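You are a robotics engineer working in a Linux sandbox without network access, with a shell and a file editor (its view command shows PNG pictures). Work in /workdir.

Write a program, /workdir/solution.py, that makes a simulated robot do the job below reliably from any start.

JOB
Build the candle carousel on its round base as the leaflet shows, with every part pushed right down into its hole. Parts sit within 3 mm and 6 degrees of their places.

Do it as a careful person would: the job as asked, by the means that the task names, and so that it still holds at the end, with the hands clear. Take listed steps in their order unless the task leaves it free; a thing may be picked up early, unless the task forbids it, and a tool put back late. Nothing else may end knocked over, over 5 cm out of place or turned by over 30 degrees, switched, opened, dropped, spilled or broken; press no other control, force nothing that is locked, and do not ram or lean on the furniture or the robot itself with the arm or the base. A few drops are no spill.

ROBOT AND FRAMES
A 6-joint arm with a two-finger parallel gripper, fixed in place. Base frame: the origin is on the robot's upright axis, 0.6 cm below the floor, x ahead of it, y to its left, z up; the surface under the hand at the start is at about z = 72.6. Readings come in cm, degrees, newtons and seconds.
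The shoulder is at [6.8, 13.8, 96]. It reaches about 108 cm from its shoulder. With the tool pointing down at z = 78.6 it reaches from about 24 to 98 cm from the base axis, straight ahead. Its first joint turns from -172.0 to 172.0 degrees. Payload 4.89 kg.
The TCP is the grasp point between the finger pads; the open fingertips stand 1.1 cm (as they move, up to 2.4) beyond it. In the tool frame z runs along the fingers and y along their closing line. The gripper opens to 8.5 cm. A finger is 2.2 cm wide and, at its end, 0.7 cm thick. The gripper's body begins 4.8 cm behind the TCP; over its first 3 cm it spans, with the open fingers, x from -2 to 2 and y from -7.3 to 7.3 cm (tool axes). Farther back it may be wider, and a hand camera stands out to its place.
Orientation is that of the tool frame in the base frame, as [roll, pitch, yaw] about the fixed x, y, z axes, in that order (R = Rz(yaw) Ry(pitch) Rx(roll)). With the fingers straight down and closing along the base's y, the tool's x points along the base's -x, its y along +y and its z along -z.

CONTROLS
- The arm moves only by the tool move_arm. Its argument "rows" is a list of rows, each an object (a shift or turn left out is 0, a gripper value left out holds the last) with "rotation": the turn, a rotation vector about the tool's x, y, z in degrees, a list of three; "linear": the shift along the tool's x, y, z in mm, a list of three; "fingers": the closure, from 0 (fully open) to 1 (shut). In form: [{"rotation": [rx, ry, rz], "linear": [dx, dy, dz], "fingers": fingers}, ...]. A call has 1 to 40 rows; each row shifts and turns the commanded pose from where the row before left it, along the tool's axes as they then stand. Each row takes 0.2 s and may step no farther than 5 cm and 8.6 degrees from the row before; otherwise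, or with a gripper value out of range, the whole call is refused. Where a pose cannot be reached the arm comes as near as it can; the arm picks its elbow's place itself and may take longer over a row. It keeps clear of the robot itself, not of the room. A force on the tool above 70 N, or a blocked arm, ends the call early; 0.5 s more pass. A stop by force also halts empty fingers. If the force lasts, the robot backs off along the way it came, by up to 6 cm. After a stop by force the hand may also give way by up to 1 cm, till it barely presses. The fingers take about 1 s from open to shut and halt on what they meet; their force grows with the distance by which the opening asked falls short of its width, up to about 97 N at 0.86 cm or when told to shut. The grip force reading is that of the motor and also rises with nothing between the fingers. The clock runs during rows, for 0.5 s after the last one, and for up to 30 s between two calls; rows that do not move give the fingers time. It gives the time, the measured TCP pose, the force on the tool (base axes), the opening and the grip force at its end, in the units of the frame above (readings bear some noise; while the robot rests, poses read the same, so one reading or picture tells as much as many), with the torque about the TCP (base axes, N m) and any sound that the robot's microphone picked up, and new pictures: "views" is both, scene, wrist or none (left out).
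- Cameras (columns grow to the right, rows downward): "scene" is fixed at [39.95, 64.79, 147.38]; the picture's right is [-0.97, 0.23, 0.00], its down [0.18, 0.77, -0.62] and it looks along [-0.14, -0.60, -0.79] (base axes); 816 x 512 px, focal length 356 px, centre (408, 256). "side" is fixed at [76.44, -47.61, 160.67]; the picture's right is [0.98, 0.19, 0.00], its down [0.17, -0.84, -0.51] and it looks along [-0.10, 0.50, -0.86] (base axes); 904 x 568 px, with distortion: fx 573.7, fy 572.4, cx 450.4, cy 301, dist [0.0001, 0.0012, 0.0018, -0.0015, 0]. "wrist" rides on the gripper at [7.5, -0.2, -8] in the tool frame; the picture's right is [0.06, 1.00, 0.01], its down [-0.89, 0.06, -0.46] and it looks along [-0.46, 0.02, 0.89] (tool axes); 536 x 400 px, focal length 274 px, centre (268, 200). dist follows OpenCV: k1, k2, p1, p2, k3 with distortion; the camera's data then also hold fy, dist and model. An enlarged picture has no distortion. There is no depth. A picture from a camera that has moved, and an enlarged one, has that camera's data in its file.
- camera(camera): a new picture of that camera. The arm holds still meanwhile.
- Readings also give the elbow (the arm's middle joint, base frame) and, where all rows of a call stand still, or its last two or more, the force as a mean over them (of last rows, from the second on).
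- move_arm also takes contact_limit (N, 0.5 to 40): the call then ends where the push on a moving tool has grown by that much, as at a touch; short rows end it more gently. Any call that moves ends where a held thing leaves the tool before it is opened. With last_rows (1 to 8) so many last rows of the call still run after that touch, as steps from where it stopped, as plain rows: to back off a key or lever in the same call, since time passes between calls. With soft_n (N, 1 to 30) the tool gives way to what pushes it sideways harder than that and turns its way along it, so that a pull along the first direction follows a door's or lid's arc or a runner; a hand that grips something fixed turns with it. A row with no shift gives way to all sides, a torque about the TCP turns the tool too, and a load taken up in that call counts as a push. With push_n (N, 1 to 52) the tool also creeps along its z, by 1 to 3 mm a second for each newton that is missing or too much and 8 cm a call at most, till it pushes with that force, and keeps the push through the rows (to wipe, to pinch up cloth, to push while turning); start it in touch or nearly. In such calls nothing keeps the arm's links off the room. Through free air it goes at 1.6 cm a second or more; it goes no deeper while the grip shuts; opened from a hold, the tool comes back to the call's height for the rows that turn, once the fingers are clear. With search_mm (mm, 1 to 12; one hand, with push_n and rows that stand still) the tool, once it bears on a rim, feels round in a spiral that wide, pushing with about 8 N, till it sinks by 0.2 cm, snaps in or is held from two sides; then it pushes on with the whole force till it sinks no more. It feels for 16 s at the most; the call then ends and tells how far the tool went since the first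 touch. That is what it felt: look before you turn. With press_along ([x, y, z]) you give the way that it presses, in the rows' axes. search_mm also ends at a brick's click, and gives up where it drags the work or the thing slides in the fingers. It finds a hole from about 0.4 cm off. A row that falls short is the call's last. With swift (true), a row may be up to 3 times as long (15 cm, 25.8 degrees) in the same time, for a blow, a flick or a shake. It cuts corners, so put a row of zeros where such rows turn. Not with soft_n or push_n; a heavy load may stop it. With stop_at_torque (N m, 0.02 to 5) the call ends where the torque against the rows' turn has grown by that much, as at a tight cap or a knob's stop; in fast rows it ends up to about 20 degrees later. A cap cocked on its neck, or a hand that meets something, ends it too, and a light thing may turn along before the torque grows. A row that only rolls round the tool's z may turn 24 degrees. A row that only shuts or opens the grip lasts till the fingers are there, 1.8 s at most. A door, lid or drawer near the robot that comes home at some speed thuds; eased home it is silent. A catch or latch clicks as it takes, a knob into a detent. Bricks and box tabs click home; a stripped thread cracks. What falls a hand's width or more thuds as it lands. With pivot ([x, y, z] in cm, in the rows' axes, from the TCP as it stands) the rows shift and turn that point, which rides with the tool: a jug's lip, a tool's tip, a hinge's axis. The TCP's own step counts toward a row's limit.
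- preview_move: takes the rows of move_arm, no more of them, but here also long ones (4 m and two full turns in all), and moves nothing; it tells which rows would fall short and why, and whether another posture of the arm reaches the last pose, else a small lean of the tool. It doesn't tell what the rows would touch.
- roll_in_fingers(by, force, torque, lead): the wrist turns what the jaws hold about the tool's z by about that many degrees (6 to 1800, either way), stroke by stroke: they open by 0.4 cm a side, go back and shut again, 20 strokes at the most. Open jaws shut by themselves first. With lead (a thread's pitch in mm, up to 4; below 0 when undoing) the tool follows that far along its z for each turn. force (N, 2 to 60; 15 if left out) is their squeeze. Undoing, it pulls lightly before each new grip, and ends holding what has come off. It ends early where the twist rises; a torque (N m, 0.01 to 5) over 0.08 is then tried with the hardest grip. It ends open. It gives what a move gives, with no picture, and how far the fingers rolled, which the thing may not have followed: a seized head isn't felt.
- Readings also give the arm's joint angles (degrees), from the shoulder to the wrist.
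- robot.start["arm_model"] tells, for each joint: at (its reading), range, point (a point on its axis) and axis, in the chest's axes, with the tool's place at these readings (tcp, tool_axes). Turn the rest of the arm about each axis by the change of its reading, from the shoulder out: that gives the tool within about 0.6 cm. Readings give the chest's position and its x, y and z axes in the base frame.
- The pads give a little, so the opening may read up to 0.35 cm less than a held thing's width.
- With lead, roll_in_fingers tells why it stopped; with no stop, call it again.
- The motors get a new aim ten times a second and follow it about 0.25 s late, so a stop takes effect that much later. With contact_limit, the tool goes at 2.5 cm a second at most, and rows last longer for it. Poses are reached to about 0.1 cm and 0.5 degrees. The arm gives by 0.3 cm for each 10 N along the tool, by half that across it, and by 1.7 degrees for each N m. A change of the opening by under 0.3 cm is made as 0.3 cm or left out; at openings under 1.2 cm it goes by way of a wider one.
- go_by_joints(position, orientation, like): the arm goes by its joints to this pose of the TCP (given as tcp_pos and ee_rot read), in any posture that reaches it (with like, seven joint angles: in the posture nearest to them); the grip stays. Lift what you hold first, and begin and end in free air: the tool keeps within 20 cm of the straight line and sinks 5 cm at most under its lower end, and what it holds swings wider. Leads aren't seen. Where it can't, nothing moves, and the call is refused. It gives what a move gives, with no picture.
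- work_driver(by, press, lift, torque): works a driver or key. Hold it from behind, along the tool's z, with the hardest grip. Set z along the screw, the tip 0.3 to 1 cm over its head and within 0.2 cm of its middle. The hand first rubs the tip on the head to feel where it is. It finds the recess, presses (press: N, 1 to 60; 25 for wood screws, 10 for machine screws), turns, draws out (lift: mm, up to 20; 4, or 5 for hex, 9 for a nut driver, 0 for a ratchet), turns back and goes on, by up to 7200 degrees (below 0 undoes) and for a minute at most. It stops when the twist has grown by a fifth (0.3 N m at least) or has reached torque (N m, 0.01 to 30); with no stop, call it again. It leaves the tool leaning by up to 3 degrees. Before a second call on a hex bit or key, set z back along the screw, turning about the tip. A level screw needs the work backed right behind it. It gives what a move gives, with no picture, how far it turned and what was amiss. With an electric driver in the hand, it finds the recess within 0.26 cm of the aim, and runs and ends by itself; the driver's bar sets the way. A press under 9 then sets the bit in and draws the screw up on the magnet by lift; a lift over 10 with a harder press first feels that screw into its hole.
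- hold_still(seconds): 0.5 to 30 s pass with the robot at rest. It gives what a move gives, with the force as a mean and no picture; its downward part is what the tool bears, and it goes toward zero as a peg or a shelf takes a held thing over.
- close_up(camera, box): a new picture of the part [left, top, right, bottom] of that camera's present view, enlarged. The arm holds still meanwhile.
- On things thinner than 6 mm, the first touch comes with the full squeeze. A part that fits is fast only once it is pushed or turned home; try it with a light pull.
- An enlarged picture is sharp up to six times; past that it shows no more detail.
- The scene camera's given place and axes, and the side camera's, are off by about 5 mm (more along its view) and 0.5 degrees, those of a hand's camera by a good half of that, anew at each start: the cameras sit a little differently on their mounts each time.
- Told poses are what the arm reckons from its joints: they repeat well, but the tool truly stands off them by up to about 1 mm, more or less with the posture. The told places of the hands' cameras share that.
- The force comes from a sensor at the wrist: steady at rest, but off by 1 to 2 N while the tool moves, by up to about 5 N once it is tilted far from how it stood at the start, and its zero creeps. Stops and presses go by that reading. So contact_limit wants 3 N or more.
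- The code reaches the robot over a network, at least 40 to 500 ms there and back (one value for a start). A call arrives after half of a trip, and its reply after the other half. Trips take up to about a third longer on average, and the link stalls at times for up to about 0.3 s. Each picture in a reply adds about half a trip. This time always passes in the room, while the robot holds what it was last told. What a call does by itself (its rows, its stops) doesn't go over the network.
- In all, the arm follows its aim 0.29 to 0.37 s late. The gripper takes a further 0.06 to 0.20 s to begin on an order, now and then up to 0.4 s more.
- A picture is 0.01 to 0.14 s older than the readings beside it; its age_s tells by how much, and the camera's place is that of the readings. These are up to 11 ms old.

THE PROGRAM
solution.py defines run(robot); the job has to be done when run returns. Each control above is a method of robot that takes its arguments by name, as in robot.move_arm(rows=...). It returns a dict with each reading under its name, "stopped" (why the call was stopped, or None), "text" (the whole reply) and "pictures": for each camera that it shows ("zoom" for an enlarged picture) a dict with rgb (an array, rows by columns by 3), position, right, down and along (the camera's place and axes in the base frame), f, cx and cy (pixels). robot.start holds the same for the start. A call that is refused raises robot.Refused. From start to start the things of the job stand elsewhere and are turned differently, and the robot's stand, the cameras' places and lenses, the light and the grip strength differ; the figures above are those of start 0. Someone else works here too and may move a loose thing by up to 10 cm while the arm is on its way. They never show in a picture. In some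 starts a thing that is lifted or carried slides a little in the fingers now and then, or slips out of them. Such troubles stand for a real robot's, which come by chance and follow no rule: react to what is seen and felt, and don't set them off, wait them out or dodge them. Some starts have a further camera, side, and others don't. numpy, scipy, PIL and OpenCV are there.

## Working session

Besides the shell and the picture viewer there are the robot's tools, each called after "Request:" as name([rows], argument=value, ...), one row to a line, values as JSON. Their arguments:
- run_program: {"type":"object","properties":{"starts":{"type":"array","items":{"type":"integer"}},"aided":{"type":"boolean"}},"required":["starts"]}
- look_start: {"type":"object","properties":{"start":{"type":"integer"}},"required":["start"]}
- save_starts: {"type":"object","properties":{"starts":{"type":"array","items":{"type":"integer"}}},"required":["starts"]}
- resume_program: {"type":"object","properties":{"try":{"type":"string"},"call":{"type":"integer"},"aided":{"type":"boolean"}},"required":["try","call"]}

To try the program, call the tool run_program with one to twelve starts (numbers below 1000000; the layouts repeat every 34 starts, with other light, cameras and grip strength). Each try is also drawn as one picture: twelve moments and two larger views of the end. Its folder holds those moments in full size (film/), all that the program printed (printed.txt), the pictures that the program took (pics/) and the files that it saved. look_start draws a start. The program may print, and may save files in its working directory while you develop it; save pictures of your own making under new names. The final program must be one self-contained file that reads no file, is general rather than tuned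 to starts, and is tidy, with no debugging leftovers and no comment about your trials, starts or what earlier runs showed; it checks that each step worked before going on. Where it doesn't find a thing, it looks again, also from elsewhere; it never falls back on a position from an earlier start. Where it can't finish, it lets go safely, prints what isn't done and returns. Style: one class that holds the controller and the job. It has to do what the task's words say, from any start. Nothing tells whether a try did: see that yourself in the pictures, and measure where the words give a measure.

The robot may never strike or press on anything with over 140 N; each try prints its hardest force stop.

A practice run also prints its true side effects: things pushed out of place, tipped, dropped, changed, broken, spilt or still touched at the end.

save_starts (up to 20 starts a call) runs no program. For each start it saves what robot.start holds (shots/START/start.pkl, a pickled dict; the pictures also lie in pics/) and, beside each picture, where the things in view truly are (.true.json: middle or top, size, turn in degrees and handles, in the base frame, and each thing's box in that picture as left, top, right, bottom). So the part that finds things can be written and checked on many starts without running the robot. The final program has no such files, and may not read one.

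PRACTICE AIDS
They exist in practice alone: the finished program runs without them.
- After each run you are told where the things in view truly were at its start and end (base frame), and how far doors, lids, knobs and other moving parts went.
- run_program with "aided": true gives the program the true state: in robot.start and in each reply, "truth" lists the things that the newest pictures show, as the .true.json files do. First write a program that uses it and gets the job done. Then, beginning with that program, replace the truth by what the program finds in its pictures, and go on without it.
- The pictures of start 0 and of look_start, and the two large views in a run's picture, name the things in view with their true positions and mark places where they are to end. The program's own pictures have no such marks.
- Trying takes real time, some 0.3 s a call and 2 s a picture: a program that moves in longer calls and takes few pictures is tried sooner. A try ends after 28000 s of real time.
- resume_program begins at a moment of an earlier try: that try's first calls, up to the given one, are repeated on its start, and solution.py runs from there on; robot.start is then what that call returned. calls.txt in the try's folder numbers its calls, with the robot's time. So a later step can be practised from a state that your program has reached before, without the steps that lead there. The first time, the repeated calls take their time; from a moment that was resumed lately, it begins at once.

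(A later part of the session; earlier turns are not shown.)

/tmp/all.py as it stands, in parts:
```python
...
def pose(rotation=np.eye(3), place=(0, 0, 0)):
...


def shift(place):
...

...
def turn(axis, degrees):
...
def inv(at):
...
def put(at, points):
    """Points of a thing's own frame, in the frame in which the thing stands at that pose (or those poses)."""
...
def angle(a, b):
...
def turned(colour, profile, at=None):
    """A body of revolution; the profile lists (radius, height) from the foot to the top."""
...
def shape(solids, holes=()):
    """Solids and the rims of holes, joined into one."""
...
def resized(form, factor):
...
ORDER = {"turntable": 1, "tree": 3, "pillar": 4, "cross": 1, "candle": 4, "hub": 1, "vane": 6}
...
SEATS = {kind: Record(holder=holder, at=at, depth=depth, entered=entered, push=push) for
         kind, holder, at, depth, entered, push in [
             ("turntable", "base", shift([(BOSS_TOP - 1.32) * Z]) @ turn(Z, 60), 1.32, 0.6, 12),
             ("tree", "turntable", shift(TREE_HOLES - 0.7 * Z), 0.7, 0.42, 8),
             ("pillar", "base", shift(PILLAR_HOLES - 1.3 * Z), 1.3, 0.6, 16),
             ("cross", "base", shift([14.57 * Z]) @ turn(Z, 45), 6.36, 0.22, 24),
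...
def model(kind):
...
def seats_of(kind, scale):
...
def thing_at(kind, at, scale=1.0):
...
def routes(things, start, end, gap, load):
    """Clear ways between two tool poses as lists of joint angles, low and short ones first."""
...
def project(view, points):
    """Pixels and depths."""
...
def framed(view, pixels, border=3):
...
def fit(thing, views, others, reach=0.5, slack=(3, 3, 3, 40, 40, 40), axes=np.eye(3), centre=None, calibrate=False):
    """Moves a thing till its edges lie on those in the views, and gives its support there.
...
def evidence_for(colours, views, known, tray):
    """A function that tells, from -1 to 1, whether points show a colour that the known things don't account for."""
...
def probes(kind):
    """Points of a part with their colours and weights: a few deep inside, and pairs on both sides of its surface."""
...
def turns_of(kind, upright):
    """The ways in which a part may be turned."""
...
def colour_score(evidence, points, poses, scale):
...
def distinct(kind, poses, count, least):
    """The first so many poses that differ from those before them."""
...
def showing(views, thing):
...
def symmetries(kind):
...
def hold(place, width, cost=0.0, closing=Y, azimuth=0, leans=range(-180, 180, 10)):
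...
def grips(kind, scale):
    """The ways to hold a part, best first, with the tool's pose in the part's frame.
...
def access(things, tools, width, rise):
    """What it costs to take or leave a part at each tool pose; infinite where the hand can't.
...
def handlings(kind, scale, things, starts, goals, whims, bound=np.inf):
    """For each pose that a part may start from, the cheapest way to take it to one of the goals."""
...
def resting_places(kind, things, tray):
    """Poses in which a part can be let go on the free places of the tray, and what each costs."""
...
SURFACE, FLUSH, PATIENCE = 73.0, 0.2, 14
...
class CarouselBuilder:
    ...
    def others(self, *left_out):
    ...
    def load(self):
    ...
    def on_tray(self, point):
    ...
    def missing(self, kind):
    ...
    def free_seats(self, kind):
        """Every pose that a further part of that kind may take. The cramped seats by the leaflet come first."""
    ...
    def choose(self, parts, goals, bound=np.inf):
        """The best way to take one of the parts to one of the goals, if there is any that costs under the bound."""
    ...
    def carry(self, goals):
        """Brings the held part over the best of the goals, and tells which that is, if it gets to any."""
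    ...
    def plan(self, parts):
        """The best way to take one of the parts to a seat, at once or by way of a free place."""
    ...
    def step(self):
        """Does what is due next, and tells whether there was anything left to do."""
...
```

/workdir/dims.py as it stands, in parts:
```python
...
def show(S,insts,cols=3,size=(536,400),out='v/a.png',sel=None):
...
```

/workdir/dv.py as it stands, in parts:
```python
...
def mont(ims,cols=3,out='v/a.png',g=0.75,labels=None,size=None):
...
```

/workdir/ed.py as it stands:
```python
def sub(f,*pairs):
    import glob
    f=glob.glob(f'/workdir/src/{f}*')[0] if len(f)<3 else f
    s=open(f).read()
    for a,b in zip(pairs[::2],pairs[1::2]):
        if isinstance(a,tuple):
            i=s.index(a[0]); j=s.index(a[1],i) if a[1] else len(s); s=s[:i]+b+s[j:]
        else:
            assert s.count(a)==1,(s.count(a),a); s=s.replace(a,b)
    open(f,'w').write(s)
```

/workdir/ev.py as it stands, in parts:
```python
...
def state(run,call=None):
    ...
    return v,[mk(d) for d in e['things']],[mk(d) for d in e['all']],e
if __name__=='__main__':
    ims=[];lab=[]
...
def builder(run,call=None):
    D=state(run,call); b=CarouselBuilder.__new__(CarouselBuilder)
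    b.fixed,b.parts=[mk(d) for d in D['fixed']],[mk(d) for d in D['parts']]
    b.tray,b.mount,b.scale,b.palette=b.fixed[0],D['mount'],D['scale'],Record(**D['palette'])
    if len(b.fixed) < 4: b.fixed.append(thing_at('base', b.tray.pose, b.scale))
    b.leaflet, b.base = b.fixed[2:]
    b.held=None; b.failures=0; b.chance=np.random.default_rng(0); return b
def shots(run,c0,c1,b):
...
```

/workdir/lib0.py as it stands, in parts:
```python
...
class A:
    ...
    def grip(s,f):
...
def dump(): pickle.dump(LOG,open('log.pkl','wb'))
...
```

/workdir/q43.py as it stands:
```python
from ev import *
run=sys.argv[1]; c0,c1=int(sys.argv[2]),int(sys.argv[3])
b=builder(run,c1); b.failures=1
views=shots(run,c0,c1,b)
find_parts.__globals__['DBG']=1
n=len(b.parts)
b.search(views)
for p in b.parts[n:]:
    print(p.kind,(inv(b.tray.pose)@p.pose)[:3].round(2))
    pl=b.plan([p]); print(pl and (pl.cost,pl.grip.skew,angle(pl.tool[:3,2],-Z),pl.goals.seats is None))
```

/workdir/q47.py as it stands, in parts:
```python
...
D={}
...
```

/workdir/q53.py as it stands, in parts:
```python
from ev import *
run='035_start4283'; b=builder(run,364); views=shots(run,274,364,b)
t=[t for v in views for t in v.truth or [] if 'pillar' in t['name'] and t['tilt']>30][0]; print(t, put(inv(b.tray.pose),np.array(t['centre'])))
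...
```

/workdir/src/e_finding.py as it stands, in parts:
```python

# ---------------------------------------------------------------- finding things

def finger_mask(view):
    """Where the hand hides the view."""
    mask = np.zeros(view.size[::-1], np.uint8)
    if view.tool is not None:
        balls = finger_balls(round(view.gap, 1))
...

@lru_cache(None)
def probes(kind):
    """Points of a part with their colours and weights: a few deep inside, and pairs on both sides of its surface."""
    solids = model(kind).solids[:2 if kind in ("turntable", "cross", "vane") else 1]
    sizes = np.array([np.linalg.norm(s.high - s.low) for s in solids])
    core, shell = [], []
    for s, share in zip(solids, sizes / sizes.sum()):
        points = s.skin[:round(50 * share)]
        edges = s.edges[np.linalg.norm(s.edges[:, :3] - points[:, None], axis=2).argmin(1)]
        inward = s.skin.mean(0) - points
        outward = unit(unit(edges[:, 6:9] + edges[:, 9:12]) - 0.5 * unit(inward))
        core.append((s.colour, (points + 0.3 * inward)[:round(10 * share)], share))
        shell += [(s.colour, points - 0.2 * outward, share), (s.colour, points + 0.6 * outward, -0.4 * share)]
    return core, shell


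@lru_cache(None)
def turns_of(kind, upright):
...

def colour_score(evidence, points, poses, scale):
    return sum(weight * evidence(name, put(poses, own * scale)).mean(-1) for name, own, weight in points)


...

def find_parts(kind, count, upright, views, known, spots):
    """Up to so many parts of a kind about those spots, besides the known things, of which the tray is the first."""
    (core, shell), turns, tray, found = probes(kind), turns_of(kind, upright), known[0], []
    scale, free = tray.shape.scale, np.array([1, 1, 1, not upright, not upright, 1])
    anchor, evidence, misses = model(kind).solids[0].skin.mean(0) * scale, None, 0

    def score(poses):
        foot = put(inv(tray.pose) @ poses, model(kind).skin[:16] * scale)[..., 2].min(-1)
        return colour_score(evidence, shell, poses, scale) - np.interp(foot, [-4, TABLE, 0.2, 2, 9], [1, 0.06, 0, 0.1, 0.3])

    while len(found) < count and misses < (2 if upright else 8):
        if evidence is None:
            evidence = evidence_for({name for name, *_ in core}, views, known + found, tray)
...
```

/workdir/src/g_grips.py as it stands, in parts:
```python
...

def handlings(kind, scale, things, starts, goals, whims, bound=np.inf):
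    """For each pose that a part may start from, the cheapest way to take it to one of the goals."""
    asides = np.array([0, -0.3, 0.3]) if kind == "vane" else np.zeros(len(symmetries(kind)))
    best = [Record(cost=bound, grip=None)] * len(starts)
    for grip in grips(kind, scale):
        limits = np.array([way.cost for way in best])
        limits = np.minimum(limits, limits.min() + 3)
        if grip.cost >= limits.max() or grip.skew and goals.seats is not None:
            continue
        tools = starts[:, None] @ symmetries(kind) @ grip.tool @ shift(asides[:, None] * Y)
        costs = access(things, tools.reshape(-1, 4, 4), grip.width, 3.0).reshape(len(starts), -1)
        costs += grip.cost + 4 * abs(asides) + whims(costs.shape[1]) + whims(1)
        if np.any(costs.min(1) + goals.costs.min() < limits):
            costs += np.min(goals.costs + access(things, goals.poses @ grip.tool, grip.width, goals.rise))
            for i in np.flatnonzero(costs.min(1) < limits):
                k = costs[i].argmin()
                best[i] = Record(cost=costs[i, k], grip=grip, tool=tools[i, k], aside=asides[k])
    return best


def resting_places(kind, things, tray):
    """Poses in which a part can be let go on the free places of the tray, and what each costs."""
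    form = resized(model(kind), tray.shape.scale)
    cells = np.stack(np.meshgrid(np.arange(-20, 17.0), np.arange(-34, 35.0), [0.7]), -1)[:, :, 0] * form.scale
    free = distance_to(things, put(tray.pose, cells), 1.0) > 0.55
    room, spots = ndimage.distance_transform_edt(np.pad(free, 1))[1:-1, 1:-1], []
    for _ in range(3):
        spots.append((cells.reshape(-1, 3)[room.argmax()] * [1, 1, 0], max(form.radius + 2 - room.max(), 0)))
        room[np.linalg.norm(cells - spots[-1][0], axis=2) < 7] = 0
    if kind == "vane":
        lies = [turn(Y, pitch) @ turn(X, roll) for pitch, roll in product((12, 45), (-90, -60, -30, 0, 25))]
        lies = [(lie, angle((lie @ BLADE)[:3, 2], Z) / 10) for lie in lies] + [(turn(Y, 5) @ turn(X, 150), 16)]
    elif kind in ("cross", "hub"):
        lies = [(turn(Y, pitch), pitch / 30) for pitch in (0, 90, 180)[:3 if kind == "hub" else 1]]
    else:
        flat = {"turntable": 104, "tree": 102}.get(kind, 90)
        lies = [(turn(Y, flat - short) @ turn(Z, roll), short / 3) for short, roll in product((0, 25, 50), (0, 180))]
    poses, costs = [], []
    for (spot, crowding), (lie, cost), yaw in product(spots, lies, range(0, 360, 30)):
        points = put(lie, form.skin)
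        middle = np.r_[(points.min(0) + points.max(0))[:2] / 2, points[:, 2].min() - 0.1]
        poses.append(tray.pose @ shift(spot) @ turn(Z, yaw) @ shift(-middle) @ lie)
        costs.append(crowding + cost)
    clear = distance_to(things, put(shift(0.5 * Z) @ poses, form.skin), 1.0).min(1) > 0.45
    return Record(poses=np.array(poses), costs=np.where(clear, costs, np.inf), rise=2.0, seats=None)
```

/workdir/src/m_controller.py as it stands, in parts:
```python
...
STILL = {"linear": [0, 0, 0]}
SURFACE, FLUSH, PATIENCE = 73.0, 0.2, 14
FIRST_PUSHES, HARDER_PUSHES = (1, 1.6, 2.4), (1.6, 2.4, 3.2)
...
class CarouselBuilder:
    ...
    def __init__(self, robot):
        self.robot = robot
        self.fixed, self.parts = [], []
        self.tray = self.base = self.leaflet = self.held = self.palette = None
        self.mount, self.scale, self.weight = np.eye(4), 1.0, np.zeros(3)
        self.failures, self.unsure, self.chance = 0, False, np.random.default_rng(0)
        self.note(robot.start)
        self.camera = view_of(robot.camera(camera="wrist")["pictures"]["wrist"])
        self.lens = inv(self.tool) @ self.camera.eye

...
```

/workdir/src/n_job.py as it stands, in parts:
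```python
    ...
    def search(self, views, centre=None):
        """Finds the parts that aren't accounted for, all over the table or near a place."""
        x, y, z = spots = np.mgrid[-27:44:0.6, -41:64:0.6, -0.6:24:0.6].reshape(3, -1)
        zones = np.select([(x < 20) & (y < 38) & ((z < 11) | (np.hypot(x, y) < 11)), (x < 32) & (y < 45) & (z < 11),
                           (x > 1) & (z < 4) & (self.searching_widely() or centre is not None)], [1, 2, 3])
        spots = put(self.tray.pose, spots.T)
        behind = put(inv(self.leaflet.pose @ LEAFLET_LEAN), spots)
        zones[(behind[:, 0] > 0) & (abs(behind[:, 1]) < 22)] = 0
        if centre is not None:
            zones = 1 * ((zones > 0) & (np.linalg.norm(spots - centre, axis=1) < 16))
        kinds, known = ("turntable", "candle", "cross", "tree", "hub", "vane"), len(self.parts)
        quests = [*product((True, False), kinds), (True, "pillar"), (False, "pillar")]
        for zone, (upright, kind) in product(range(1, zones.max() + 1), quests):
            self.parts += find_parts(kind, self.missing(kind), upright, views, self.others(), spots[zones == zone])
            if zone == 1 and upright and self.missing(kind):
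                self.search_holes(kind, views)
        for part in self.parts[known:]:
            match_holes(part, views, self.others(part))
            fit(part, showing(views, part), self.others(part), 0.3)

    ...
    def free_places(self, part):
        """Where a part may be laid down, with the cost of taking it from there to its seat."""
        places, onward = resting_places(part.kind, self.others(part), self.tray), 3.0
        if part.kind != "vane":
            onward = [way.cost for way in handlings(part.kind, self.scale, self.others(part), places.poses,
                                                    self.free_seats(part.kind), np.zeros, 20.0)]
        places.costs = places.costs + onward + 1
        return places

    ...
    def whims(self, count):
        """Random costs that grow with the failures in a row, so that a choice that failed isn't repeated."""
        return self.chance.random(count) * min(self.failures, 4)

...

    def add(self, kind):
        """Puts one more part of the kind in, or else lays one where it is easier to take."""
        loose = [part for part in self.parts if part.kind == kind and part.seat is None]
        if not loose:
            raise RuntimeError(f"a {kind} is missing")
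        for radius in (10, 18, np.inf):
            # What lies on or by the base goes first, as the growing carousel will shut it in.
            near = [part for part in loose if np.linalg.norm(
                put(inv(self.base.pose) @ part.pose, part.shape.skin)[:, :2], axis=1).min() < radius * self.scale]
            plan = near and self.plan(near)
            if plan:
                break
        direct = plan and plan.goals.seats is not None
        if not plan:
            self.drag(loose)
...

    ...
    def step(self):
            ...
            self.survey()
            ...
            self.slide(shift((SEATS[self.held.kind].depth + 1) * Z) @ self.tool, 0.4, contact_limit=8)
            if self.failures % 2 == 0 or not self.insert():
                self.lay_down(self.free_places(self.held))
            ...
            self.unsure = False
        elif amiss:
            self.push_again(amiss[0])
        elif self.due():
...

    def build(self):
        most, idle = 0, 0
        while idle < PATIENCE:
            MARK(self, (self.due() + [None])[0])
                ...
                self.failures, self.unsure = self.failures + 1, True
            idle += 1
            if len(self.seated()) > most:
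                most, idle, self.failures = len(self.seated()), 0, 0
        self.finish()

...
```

```bash
cd /workdir && cat > q60.py <<'E'
from ev import *
run='035_start4283'; c0,c1=274,364
b=builder(run,c1); b.failures=1
views=shots(run,c0,c1,b); print(len(views),[ (k,b.missing(k)) for k in ORDER if b.missing(k)])
kind='pillar'; known=b.others(); tray=b.tray; scale=b.scale
core,shell=probes(kind); turns=turns_of(kind,False)
anchor=model(kind).solids[0].skin.mean(0)*scale
ev=evidence_for({'wood'},views,known,tray)
spots=put(tray.pose,np.mgrid[-27:20:0.6,-41:38:0.6,-0.6:11:0.6].reshape(3,-1).T)
val=ev('wood',spots); s=spots[val>.1]; v=val[val>.1]; print(len(s)); o=np.argsort(-v)[:40]; print(np.c_[put(inv(tray.pose),s[o]),v[o]].round(2))
vs=[v for v in views if framed(v,project(v,b.on_tray([5.6,-29.5,2.5])[None])[0],60).all()]
print([v.n for v in vs])
mont([v.raw['rgb'] for v in vs[:9]],3,labels=[str(v.n) for v in vs[:9]],size=(536,400))
E
OMP_NUM_THREADS=1 python3 q60.py
```

```text
30 [('pillar', 1)]
131
[[  2.4  -31.4    1.2    0.75]
 [  2.4  -32.     1.8    0.71]
 [  2.4  -32.     1.2    0.71]
 [  2.4  -31.4    1.8    0.71]
 [  3.   -32.     1.2    0.69]
 [  1.8  -32.6    2.4    0.67]
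 [  1.2  -32.6    3.     0.67]
 [  1.8  -32.6    3.     0.67]
 [  2.4  -32.6    2.4    0.67]
 [  1.8  -32.     1.8    0.67]
 [  1.8  -32.     3.     0.67]
 [  1.8  -32.6    1.8    0.67]
 [  1.2  -32.6    2.4    0.67]
 [  1.8  -32.     2.4    0.67]
 [  3.   -32.6    1.8    0.64]
 [  2.4  -32.6    1.8    0.64]
 [  3.   -32.6    2.4    0.64]
 [  2.4  -32.     3.     0.64]
 [  2.4  -32.     2.4    0.64]
 [  3.   -32.     1.8    0.62]
 [  3.   -32.     2.4    0.62]
 [  2.4  -31.4    2.4    0.6 ]
 [  3.   -32.     0.6    0.59]
 [  3.   -32.6    3.     0.58]
 [  0.6  -34.4    1.2    0.57]
 [  0.6  -34.4    1.8    0.57]
 [  2.4  -32.6    3.     0.57]
 [  2.4  -31.4    0.6    0.56]
 [  3.   -32.     3.     0.55]
 [  3.   -31.4    3.     0.52]
 [  1.8  -32.     0.6    0.52]
 [  1.8  -32.     1.2    0.52]
 [  2.4  -32.     0.6    0.52]
 [  1.8  -32.6    7.2    0.44]
 [  2.4  -32.6    5.4    0.44]
 [  2.4  -32.6    7.8    0.44]
 [  2.4  -32.6    7.2    0.44]
 [  2.4  -32.6    6.6    0.44]
 [  1.8  -32.6    6.     0.44]
 [  1.8  -32.6    6.6    0.44]]
[70, 71, 72, 73, 75, 77, 94, 96, 97]
```

View /workdir/v/a.png

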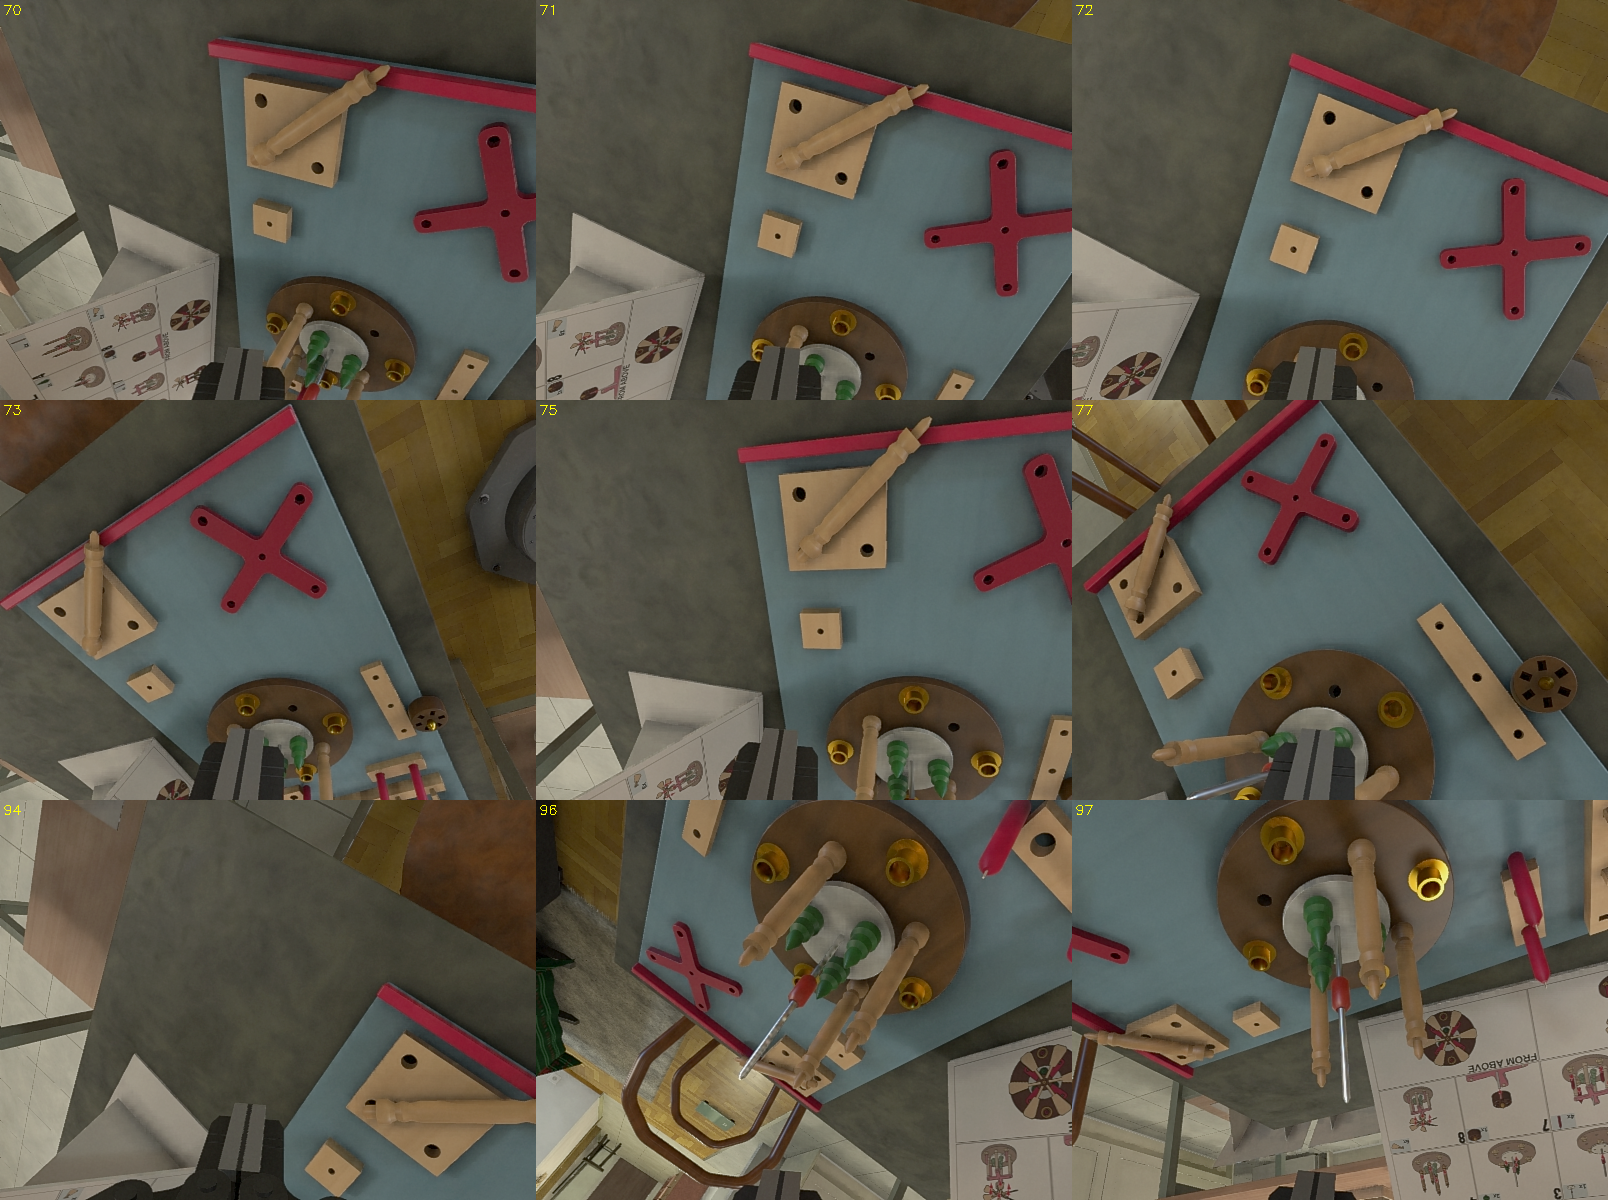

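```bash
cd /workdir && cat > q61.py <<'E'
from ev import *
run='035_start4283'; c0,c1=map(int,sys.argv[1:3])
b=builder(run,c1); b.failures=1
views=shots(run,c0,c1,b)
kind='pillar'; known=b.others(); tray=b.tray; scale=b.scale
core,shell=probes(kind); turns=turns_of(kind,False)
anchor=model(kind).solids[0].skin.mean(0)*scale
evidence=evidence_for({'wood'},views,known,tray)
spots=put(tray.pose,np.mgrid[-27:20:0.6,-41:38:0.6,-0.6:11:0.6].reshape(3,-1).T)
values=evidence('wood',spots); spots=spots[values>.1]; values=values[values>.1]
t0=time.time()
# level poses at rack height through the best spots
form=resized(model(kind),scale)
x,y,yaw=np.array(list(product(np.arange(-20,18,.5),np.arange(-36,36,.5),range(0,360,6)))).T
cells=put(tray.pose,np.c_[x,y,0*x+2.5*scale])
from scipy.spatial import cKDTree
near=cKDTree(spots[np.argsort(-values)[:30]]).query(cells)[0]<8
poses=shift(cells[near])@turn(Z,yaw[near])@turn(Y,90)@shift(-form.middle)
print(len(poses))
sc=colour_score(evidence,shell,poses,scale); o=np.argsort(-sc); poses,sc=poses[o],sc[o]
print(time.time()-t0)
for i in distinct(kind,poses,40,1.2):
    t=thing_at(kind,poses[i],scale); T=inv(tray.pose)@t.pose
    r=fit(t,showing(views,t)[:6],known,0.7)
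    print(i,sc[i].round(3),put(T,form.middle).round(1),T[:3,2].round(2),round(r.support,2))
print(time.time()-t0)
E
OMP_NUM_THREADS=1 python3 q61.py 274 364; ls runs/035_start4283/state*.pkl | sed 's/.*state//;s/.pkl//' | sort -n | tr '\n' ' '
```

```text
46800
2.6367437839508057
0 0.135 [  5.5 -30.    2.4] [0.78 0.62 0.  ] 0.5
1 0.133 [  6.5 -28.5   2.4] [0.71 0.7  0.  ] 0.42
2 0.125 [  5.  -30.    2.4] [-0.78 -0.62  0.  ] 0.43
5 0.113 [  5.5 -29.    2.4] [-0.71 -0.7   0.  ] 0.68
6 0.112 [  5.5 -30.5   2.4] [0.84 0.54 0.  ] 0.21
8 0.111 [  5.  -30.5   2.4] [-0.84 -0.54  0.  ] 0.24
11 0.108 [  5.5 -28.5   2.4] [0.63 0.77 0.  ] 0.24
15 0.104 [  5.  -29.    2.4] [-0.63 -0.77  0.  ] 0.3
18 0.1 [  6.5 -29.    2.4] [0.78 0.62 0.  ] 0.41
20 0.098 [  5.  -31.    2.4] [-0.89 -0.45  0.  ] 0.17
21 0.097 [  5.5 -29.5   2.4] [0.71 0.7  0.  ] 0.5
27 0.093 [  6.5 -30.    2.4] [-0.84 -0.54  0.  ] 0.18
28 0.093 [  4.  -30.    2.4] [-0.55 -0.84  0.  ] 0.18
30 0.091 [  4.  -30.5   2.4] [-0.71 -0.7   0.  ] 0.38
38 0.086 [  5.  -31.    2.4] [0.89 0.45 0.  ] 0.18
40 0.085 [  5.  -31.5   2.4] [-0.94 -0.35  0.  ] 0.14
45 0.083 [  6.  -30.5   2.4] [0.94 0.35 0.  ] 0.15
48 0.08 [  5.  -27.5   2.4] [0.46 0.89 0.  ] 0.14
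50 0.079 [  7.5 -29.    2.4] [0.84 0.54 0.  ] 0.23
53 0.078 [  6.  -27.5   2.4] [0.55 0.84 0.  ] 0.2
58 0.075 [  5.  -31.5   2.4] [0.94 0.35 0.  ] 0.14
59 0.075 [  8.  -30.    2.4] [0.94 0.35 0.  ] 0.15
60 0.075 [  5.  -28.5   2.4] [0.55 0.84 0.  ] 0.17
63 0.074 [  7.  -28.5   2.4] [-0.78 -0.62  0.  ] 0.41
66 0.073 [  4.  -31.    2.4] [-0.78 -0.62  0.  ] 0.36
67 0.073 [  6.  -28.    2.4] [-0.63 -0.77  0.  ] 0.22
72 0.07 [  8.  -29.5   2.4] [0.89 0.45 0.  ] 0.17
74 0.069 [  4.  -31.    2.4] [0.78 0.62 0.  ] 0.37
82 0.066 [  6.5 -28.    2.4] [-0.71 -0.7   0.  ] 0.27
87 0.065 [  4.5 -30.    2.4] [0.63 0.77 0.  ] 0.25
94 0.063 [  6.5 -27.5   2.4] [0.63 0.77 0.  ] 0.2
98 0.062 [  5.  -32.    2.4] [0.97 0.25 0.  ] 0.12
104 0.058 [  7.5 -28.    2.4] [0.78 0.62 0.  ] 0.34
106 0.058 [  5.  -32.    2.4] [-0.97 -0.25  0.  ] 0.14
112 0.056 [  6.  -31.    2.4] [-0.97 -0.25  0.  ] 0.12
121 0.051 [  7.5 -27.5   2.4] [0.71 0.7  0.  ] 0.34
126 0.049 [  3.5 -31.5   2.4] [-0.94 -0.35  0.  ] 0.14
128 0.049 [  4.  -31.5   2.4] [0.84 0.54 0.  ] 0.23
135 0.047 [  2.5 -32.5   2.4] [-0.94 -0.35  0.  ] 0.13
136 0.047 [  6.5 -30.    2.4] [0.89 0.45 0.  ] 0.16
11.892393589019775
1 77 111 136 159 195 217 240 262 274 364 454 544 634 724 814 907 
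```

```bash
cd /workdir && python3 - <<'E'
from ed import sub
sub('e', ('@lru_cache(None)\ndef turns_of','def colour_score'), '''@lru_cache(None)
def turns_of(kind, stance):
    """The ways in which a part may be turned. Of one that lies across a rack, only an end may show."""
    upright = stance == UPRIGHT
    if stance == ON_RACK:
        yaw, along = np.array(list(product(range(0, 360, 5), (-6, -4.5, -3, 3, 4.5, 6)))).T
        return turn(Z, yaw) @ turn(Y, 90) @ shift(along[:, None] * Z)
    if kind == "vane":
        pitches, rolls = ([4], [0]) if upright else (range(-36, 37, 12), range(0, 360, 20))
        yaw, pitch, roll = np.array(list(product(range(0, 360, 10), pitches, rolls))).T
        return turn(Z, yaw) @ turn(Y, pitch) @ turn(X, roll)
    heights = np.linspace(1, -1, 400)[:1 if upright else 100 if kind == "cross" else 400]
    leans = turn(Z, np.arange(len(heights)) * 137.5) @ turn(Y, np.degrees(np.arccos(heights)))
    return (leans[:, None] @ turn(Z, np.arange(0, 90 if kind == "cross" else 1, 9))).reshape(-1, 4, 4)


''',
'def find_parts(kind, count, upright, views, known, spots):','def find_parts(kind, count, stance, views, known, spots):',
'''turns_of(kind, upright), known[0], []
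    scale, free = tray.shape.scale, np.array([1, 1, 1, not upright, not upright, 1])
''','''turns_of(kind, stance), known[0], []
    scale, upright, floor = tray.shape.scale, stance == UPRIGHT, 1.4 * (stance == ON_RACK)
    free = np.array([1, 1, 1, stance == ANYHOW, stance == ANYHOW, 1])
''',
'''[..., 2].min(-1)
        return colour_score''','''[..., 2].min(-1) - floor
        return colour_score''',
'''finding things

''','''finding things

UPRIGHT, ANYHOW, ON_RACK = range(3)


''')
sub('n','''        quests = [*product((True, False), kinds), (True, "pillar"), (False, "pillar")]
        for zone, (upright, kind) in product(range(1, zones.max() + 1), quests):
            self.parts += find_parts(kind, self.missing(kind), upright, views, self.others(), spots[zones == zone])
            if zone == 1 and upright and self.missing(kind):''','''        quests = [*product((UPRIGHT, ANYHOW), kinds), *product((UPRIGHT, ANYHOW, ON_RACK), ["pillar"])]
        for zone, (stance, kind) in product(range(1, zones.max() + 1), quests):
            self.parts += find_parts(kind, self.missing(kind), stance, views, self.others(), spots[zones == zone])
            if zone == 1 and stance == UPRIGHT and self.missing(kind):''')
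E
export OMP_NUM_THREADS=1; (time python3 q43.py 035_start4283 274 364) 2>&1 | tail -14 & python3 q43.py 035_start4283 364 454 | tail -7; wait
```

```text
pillar False -0.15 [ 6.8 -4.3 23.1] [] None
pillar False 0.12 [  3.3 -32.1   1. ] [0.15 0.16] [ 0.06 84.86]
pillar False -0.18 [ 2.1  4.7 19.9] [] None
pillar False -0.21 [ 5.9 -7.4 24.1] [] None
pillar False -0.21 [ 2.8 -1.  21.8] [] None
pillar False 0.18 [  5.2 -30.    2.4] [0.45 0.6  0.44 0.6  0.34 0.61 0.26 0.29 0.25 0.27 0.4  0.39] [ 0.11 91.06]
pillar [[  0.28   0.61  -0.74  11.21]
 [ -0.28  -0.69  -0.67 -24.42]
 [ -0.92   0.39  -0.02   2.66]]
(np.float64(7.009372469351029), np.float64(0.0), np.float64(22.50954580609152), False)

real	1m41.807s
user	1m39.188s
sys	0m1.536s
pillar False -0.12 [-0.1 -3.2 22.7] [] None
pillar False 0.03 [  3.3 -31.4  10. ] [] None
pillar False 0.17 [  5.  -29.8   2.4] [0.44 0.64 0.48 0.64 0.4  0.42 0.3  0.39 0.25 0.23 0.64 0.43] [ 0.11 91.21]
pillar [[  0.16   0.65  -0.74  11.22]
 [ -0.15  -0.73  -0.67 -24.41]
 [ -0.98   0.22  -0.02   2.68]]
(np.float64(6.739952242609096), np.float64(0.0), np.float64(24.447206340300443), False)
```

```bash
cd /workdir && python3 - <<'E'
from ed import sub
sub('g','''"tree": ([hold(1.75 * Z, 2.6)], -20, (0.7, 0.45, 0.25)),''',
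'''"tree": ([hold(1.75 * Z, 2.6), hold(2.15 * Z, 2.6, 1), hold(3.3 * Z, 2.0, 1.5)], -20, (0.7, 0.45, 0.25)),''')
E
cat > q62.py <<'E'
# cost of taking each kind from lying on a free place to each seat, with the other seats filled
from ev import *
def built(b,kind):
    things=[b.base]
    for due in list(ORDER)[:list(ORDER).index(kind)+1]:
        holder=next(t for t in things if t.kind==SEATS[due].holder)
        for seat in seats_of(due,b.scale):
            t=thing_at(due,holder.pose@seat,b.scale); t.seat=seat; things.append(t)
    return things[1:]
for run in sys.argv[2:]:
  for kind in sys.argv[1].split(','):
    b=builder(run); later=[p for p in b.parts if list(ORDER).index(p.kind)>list(ORDER).index(kind)]
    B=built(b,kind); out=[]
    for miss in [t for t in B if t.kind==kind]:
        b.parts=[t for t in B if t is not miss]+later
        pl=resting_places(kind,b.others(),b.tray)
        n=len(pl.poses)//3; idx=[i for i in range(len(pl.poses)) if i%n<12 and np.isfinite(pl.costs[i])]
        ws=handlings(kind,b.scale,b.others(),pl.poses[idx],b.free_seats(kind),np.zeros,30.)
        c=np.array([w.cost for w in ws]); w=ws[c.argmin()]
        out.append('%.1f(%d/%d %s)'%(c.min(),(c<c.min()+3).sum(),len(c),w.grip and '%.1f l%.0f'%(w.grip.width,angle(w.grip.tool[:3,2],-Z))))
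    print(run,round(b.scale,3),kind,*out,flush=True)
E
export OMP_NUM_THREADS=1; python3 q62.py tree,pillar,candle,turntable 035_start4301 035_start4103 035_start4212 & python3 q62.py tree,pillar,candle,turntable 035_start4248 035_start4337 035_start4374; wait
```

```text
035_start4301 0.94 tree 6.3(5/24 2.4 l50) 6.3(11/24 2.4 l50) 6.3(11/24 2.4 l50)
035_start4248 0.967 tree 6.1(11/36 2.5 l50) 6.1(17/36 2.5 l50) 6.1(17/36 2.5 l50)
035_start4301 0.94 pillar 4.9(6/6 1.7 l50) 4.9(6/6 1.7 l50) 4.9(6/6 1.7 l50) 4.9(6/6 1.7 l50)
035_start4248 0.967 pillar 4.9(8/12 1.7 l50) 4.9(11/12 1.7 l50) 4.9(10/12 1.7 l50) 4.9(10/12 1.7 l50)
035_start4301 0.94 candle 7.0(34/36 1.3 l60) 6.4(34/36 1.3 l60) 6.7(34/36 1.3 l60) 6.4(35/36 1.3 l60)
035_start4301 0.94 turntable 7.9(1/1 0.6 l60)
035_start4248 0.967 candle 7.0(22/36 1.4 l60) 6.2(29/36 1.4 l60) 6.2(32/36 1.4 l60) 6.2(31/36 1.4 l60)
035_start4248 0.967 turntable 3.4(1/2 1.5 l60)
035_start4103 0.948 tree 6.6(8/36 2.5 l50) 6.5(17/36 2.5 l50) 6.5(17/36 2.5 l50)
035_start4337 0.998 tree 5.7(15/36 2.6 l40) 5.7(23/36 2.6 l40) 5.7(23/36 2.6 l40)
035_start4103 0.948 pillar 4.9(4/7 1.7 l50) 4.9(7/7 1.7 l50) 4.9(7/7 1.7 l50) 4.9(7/7 1.7 l50)
035_start4337 0.998 pillar 4.8(16/17 1.8 l50) 4.8(17/17 1.8 l50) 4.8(17/17 1.8 l50) 4.8(17/17 1.8 l50)
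035_start4103 0.948 candle 30.0(36/36 None) 6.4(29/36 1.3 l60) 6.2(33/36 1.3 l70) 6.4(30/36 1.3 l60)
035_start4103 0.948 turntable 3.2(1/1 1.5 l60)
035_start4337 0.998 candle 8.8(24/36 1.4 l50) 6.1(32/36 1.4 l60) 6.1(34/36 1.4 l60) 6.2(35/36 1.4 l60)
035_start4337 0.998 turntable 2.8(3/4 1.6 l50)
035_start4212 0.966 tree 6.1(15/36 2.5 l50) 6.1(18/36 2.5 l50) 6.1(17/36 2.5 l50)
035_start4212 0.966 pillar 4.9(10/11 1.7 l50) 4.9(9/11 1.7 l50) 4.9(11/11 1.7 l50) 4.9(11/11 1.7 l50)
035_start4374 0.963 tree 6.1(9/36 2.5 l50) 6.1(20/36 2.5 l50) 6.1(20/36 2.5 l50)
035_start4374 0.963 pillar 4.9(3/5 1.7 l50) 4.9(5/5 1.7 l50) 4.9(5/5 1.7 l50) 4.9(5/5 1.7 l50)
035_start4212 0.966 candle 6.4(32/36 1.4 l60) 6.2(33/36 1.4 l60) 6.8(32/36 1.4 l60) 6.4(34/36 1.4 l60)
035_start4212 0.966 turntable 3.2(1/2 1.5 l60)
035_start4374 0.963 candle 6.9(31/36 1.3 l60) 6.3(33/36 1.3 l60) 6.3(34/36 1.3 l60) 6.3(35/36 1.3 l60)
035_start4374 0.963 turntable 3.4(1/2 1.5 l60)
```

```bash
cd /workdir && cat > q63.py <<'E'
from ev import *
L={}
for d in sorted(glob.glob('runs/*_start*')):
    run=d[5:]
    try: D=state(run)
    except Exception as e: continue
    if len(D['parts'])==20 and all(p['seat'] is None for p in D['parts']): L.setdefault(int(run.split('start')[1])%34,[]).append(run)
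for k in range(34):
    r=L.get(k,[])
    s=''
    if r:
        b=builder(r[-1]); s=' '.join(p.kind[:2] for p in b.parts if angle(p.pose[:3,2],Z)>12)
    print(k,r[-3:],s)
pickle.dump(L,open('/tmp/L.pkl','wb'))
E
python3 q63.py
```

```text
0 ['031_start374', '032_start374', '033_start374'] va va va
1 ['026_start137', '029_start137'] va va
2 ['031_start784'] va va
3 ['018_start3', '029_start37', '035_start4423'] hu
4 ['029_start140'] va va va
5 ['031_start1263', '032_start1263'] va va va va
6 ['018_start6', '026_start6'] va
7 ['031_start1401', '032_start1401', '035_start4393'] va va
8 ['031_start1810', '032_start1810'] va va
9 ['031_start2287', '032_start2287'] va va
10 ['026_start146', '029_start146'] va va
11 ['031_start2425', '033_start2425'] va
12 ['031_start2834'] 
13 ['023_start13', '024_start13', '031_start3311'] va va
14 ['031_start3448'] 
15 ['018_start15', '026_start15', '035_start4469'] va va va va va
16 [] 
17 ['018_start17', '029_start51', '035_start4301'] tr va va tu
18 ['032_start460'] 
19 ['032_start1005', '033_start1005', '035_start4337'] va
20 ['032_start1482'] va va
21 ['032_start2027'] va
22 ['032_start2096', '035_start4374'] va va
23 ['035_start4103'] va va va va
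24 ['024_start24'] hu va
25 ['035_start4139'] va va
26 ['023_start26', '024_start26', '026_start26'] va va
27 [] 
28 ['026_start28'] tu
29 ['018_start29', '029_start63'] tr va va va
30 ['035_start4212'] va va
31 ['029_start65'] tr va va va
32 ['035_start4248'] va va
33 ['035_start4283'] va
```

```bash
cd /workdir && python3 - <<'E'
from ed import sub
sub('g','''    """Poses in which a part can be let go on the free places of the tray, and what each costs."""''',
'''    """Poses in which a part can be let go on the tray's free places, their costs, and which of them it sinks into."""''',
'''    return Record(poses=np.array(poses), costs=np.where(clear, costs, np.inf), rise=2.0, seats=None)''',
'''    index = np.arange(len(poses))
    return Record(poses=np.array(poses), costs=np.where(clear, costs, np.inf), rise=2.0, seats=None,
                  rests=index if kind == "hub" else index - index % (len(lies) * len(yaws)) + index % len(yaws))''',
'''    poses, costs = [], []
    for (spot, crowding), (lie, cost), yaw in product(spots, lies, range(0, 360, 30)):''',
'''    poses, costs, yaws = [], [], range(0, 360, 30)
    for (spot, crowding), (lie, cost), yaw in product(spots, lies, yaws):''')
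sub('n',('''        if part.kind != "vane":
            onward =''','''        places.costs = places.costs + onward'''),'''        if part.kind == self.due()[0] != "vane":
            rests, which = np.unique(places.rests, return_inverse=True)
            ways = handlings(part.kind, self.scale, self.others(part), places.poses[rests], self.free_seats(part.kind),
                             np.zeros, 20.0)
            onward = np.array([way.cost for way in ways])[which]
''',
'''        """Random costs that grow with the failures in a row, so that a choice that failed isn't repeated."""
        return self.chance.random(count) * min(self.failures, 4)''',
'''        """Random costs that grow while the work doesn't get on, so that a choice that failed isn't repeated."""
        return self.chance.random(count) * min(max(self.failures, self.idle / 2 - 2), 4)''',
'''    def add(self, kind):''','''    def foreseen(self, kind):
        """The parts of the carousel as they will stand when the last one of that kind is due."""
        things = [self.base]
        for due in list(ORDER)[:list(ORDER).index(kind) + 1]:
            holder = next(thing for thing in things if thing.kind == SEATS[due].holder)
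            things += [thing_at(due, holder.pose @ seat, self.scale) for seat in seats_of(due, self.scale)]
        return things[1:] if kind == "vane" else things[1:-1]

    def look_ahead(self):
        """Moves a part that the carousel would put out of the hand's reach, and tells whether there was one."""
        for part in self.parts:
            things = self.others(part) + self.foreseen(part.kind)
            places = resting_places(part.kind, things, self.tray)
            now = self.choose([part], places)
            if now and not handlings(part.kind, self.scale, things, part.pose[None], places, np.zeros, now.cost + 5)[0].grip:
                self.take(now)
                self.lay_down(places)
                return True
        return False

    def add(self, kind):''',
'''            if self.failures % 2 == 0 or not self.insert():''','''            if self.failures % 2 == 0 or self.held.kind != self.due()[0] or not self.insert():''',
'''        elif amiss:
''','''        elif not self.ready:
            self.ready = self.idle > PATIENCE / 2 or not self.look_ahead()
        elif amiss:
''',
'''        most, idle = 0, 0
        while idle < PATIENCE:''','''        most = 0
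        while self.idle < PATIENCE:''',
'''            idle += 1
''','''            self.idle += 1
''','most, idle, self.failures =','most, self.idle, self.failures =')
sub('m','73.0, 0.2, 14','73.0, 0.2, 18',
'''        self.failures, self.unsure, self.chance = 0, False, np.random.default_rng(0)
''','''        self.failures = self.idle = 0
        self.unsure = self.ready = False
        self.chance = np.random.default_rng(0)
''')
sub('/workdir/ev.py','b.failures=0;','b.failures=b.idle=0;')
E
cat > dry.py <<'E'
# kinematic dry run of the planner
from ev import *
L=pickle.load(open('/tmp/L.pkl','rb'))
class Dry(CarouselBuilder):
    def take(s,plan):
        s.plan_=plan; s.held=plan.part; p=plan.part; p.pose=plan.tool@shift(-plan.aside*Y)@inv(plan.grip.tool); p.width=plan.grip.width
        sq=0<plan.grip.skew<50; p.grip=inv(plan.grip.square if sq else plan.grip.tool); s.tool=shift(3*Z)@plan.tool; s.gap=p.width
        s.out.append('%s%.0f'%(p.kind[:2],plan.cost)+('@%s'%put(inv(s.tray.pose),p.pose[:3,3])[:2].round() if plan.cost>8 or not s.ready else ''))
        return sq or not plan.grip.skew
    def travel(s,tool):
        return next(routes(s.others(),s.tool,tool,s.gap,s.load()),None) is not None
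    def insert(s):
        g=s.free_seats(s.held.kind); i=s.carry(g)
        if i is None: s.out.append('NOWAY'); return False
        s.held.seat=g.seats[i]; s.held.pose=g.poses[i]; s.held=None; return True
    def lay_down(s,places):
        i=s.carry(places)
        if i is None: raise RuntimeError('no lay')
        p=s.held; s.held=None; s.out.append('lay')
        if p.kind=='vane':
            T=places.poses[i]; m=put(T,p.shape.middle); R=turn(Z,np.degrees(np.arctan2(T[1,0],T[0,0])))@turn(Y,9)@turn(X,-31)
            pts=put(R,p.shape.skin); p.pose=shift([*(m-put(R,p.shape.middle))[:2],s.tray.pose[2,3]-pts[:,2].min()])@R
        else: p.pose=places.poses[places.rests[i]]
    def drag(s,parts):
        raise RuntimeError('DRAG %s'%[put(inv(s.tray.pose),p.pose[:3,3]).round(1) for p in parts])
def dry(run,call=None):
    b=builder(run,call); b.__class__=Dry; b.out=[]; b.unsure=b.ready=False; t0=time.time(); n=0
    try:
        while n<34 and b.step():
            n+=1
            if b.ready and t0: b.out.append('(%.0fs)'%(time.time()-t0)); t0=0
    except RuntimeError as e: b.out.append(str(e))
    return ' '.join(b.out)+' '+str(b.due())
if __name__=='__main__':
    for a in sys.argv[1:]:
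        run=a if '_' in a else (L.get(int(a)) or [None])[-1]
        if run: print(a,run,dry(run),flush=True)
E
export OMP_NUM_THREADS=1; (python3 dry.py 23 $(seq 0 2 33) > /tmp/d0.txt 2>&1 &) ; (python3 dry.py 17 $(seq 1 2 33 | grep -v -x -e 17 -e 23) > /tmp/d1.txt 2>&1 &); sleep 420; cat /tmp/d0.txt /tmp/d1.txt
```

```text
23 035_start4103 va10@[19. 19.] lay (246s) tu1 tr2 tr2 tr2 pi0 pi0 pi0 pi0 cr1 ca1 ca0 ca0 ca0 hu0 va7 va3 va3 va9@[-23.  34.] lay va3 va9@[ 2. 37.] DRAG [array([17.2, 35.8,  0. ])] ['vane']
17 035_start4301 va4@[17. -2.] lay (203s) tu24@[ 17. -18.] lay tu4 tr10@[-14.  -6.] tr2 tr2 pi0 pi0 pi0 pi0 cr2 ca0 ca0 ca0 ca0 hu0 va3 va5 va3 va3 va3 va7 NOWAY lay va5 []
```

```bash
cd /workdir && pkill -f dry.py; python3 - <<'E'
from ed import sub
sub('g','''def handlings(''','''def awkwardness(part, things):
    """What it costs to take a part by the easiest grip."""
    least = 30.0
    for grip in grips(part.kind, part.shape.scale):
        if grip.cost < least:
            tools = part.pose @ symmetries(part.kind) @ grip.tool
            least = min(least, grip.cost + access(things, tools, grip.width, 3.0).min())
    return least


def handlings(''')
sub('n',('''            things = self.others(part) + self.foreseen''','''                return True
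        return False

    def add('''),'''            things = self.others(part) + self.foreseen(part.kind)
            if awkwardness(part, things) < awkwardness(part, self.others(part)) + 4:
                continue
            plan = self.choose([part], resting_places(part.kind, things, self.tray))
            if plan:
                self.take(plan)
                self.lay_down(plan.goals)
''')
E
cat > q64.py <<'E'
from ev import *
L=pickle.load(open('/tmp/L.pkl','rb'))
for a in sys.argv[1:]:
  for run in L.get(int(a),[])[-2:]:
    b=builder(run); t0=time.time(); out=[]
    for p in b.parts:
        x,y=awkwardness(p,b.others(p)),awkwardness(p,b.others(p)+b.foreseen(p.kind))
        if y>x+1 or x>9: out.append('%s%s %.1f>%.1f'%(p.kind[:2],put(inv(b.tray.pose)@p.pose,p.shape.middle)[:2].round(),x,y))
    print(a,run,'%.0fs'%(time.time()-t0),*out,flush=True)
E
export OMP_NUM_THREADS=1; python3 q64.py $(seq 0 2 33) > /tmp/d0.txt 2>&1 & python3 q64.py $(seq 1 2 33) > /tmp/d1.txt 2>&1; wait; cat /tmp/d0.txt /tmp/d1.txt | sort -n | grep '>'
```

```text
2 031_start784 7s va[21.  5.] 5.2>30.0
5 031_start1263 7s va[16.  8.] 1.0>30.0 va[17. 20.] 0.7>2.7
5 032_start1263 7s va[16.  8.] 1.0>30.0 va[17. 20.] 0.8>2.9
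6 018_start6 7s va[-2. 18.] 1.4>2.9
6 026_start6 6s va[-2. 18.] 1.3>2.9
8 031_start1810 7s va[14. 36.] 4.0>30.0
8 032_start1810 7s va[14. 36.] 4.0>30.0
9 031_start2287 8s va[17.  6.] 2.4>30.0
9 032_start2287 8s va[17.  6.] 2.3>30.0
10 026_start146 8s va[-8. 36.] 30.0>30.0
10 029_start146 8s va[-8. 36.] 30.0>30.0
17 029_start51 7s va[16.  2.] 1.2>3.9
17 035_start4301 8s va[16.  3.] 1.4>7.5
19 033_start1005 6s va[16. 35.] 2.8>4.6
19 035_start4337 6s va[16. 35.] 3.0>4.5
20 032_start1482 7s va[-2. 16.] 1.7>3.0
22 032_start2096 7s va[-11.  36.] 30.0>30.0
22 035_start4374 7s va[-11.  36.] 30.0>30.0
23 035_start4103 8s va[17. 31.] 30.0>30.0 va[-3. 37.] 30.0>30.0 va[18. 15.] 4.4>30.0
```

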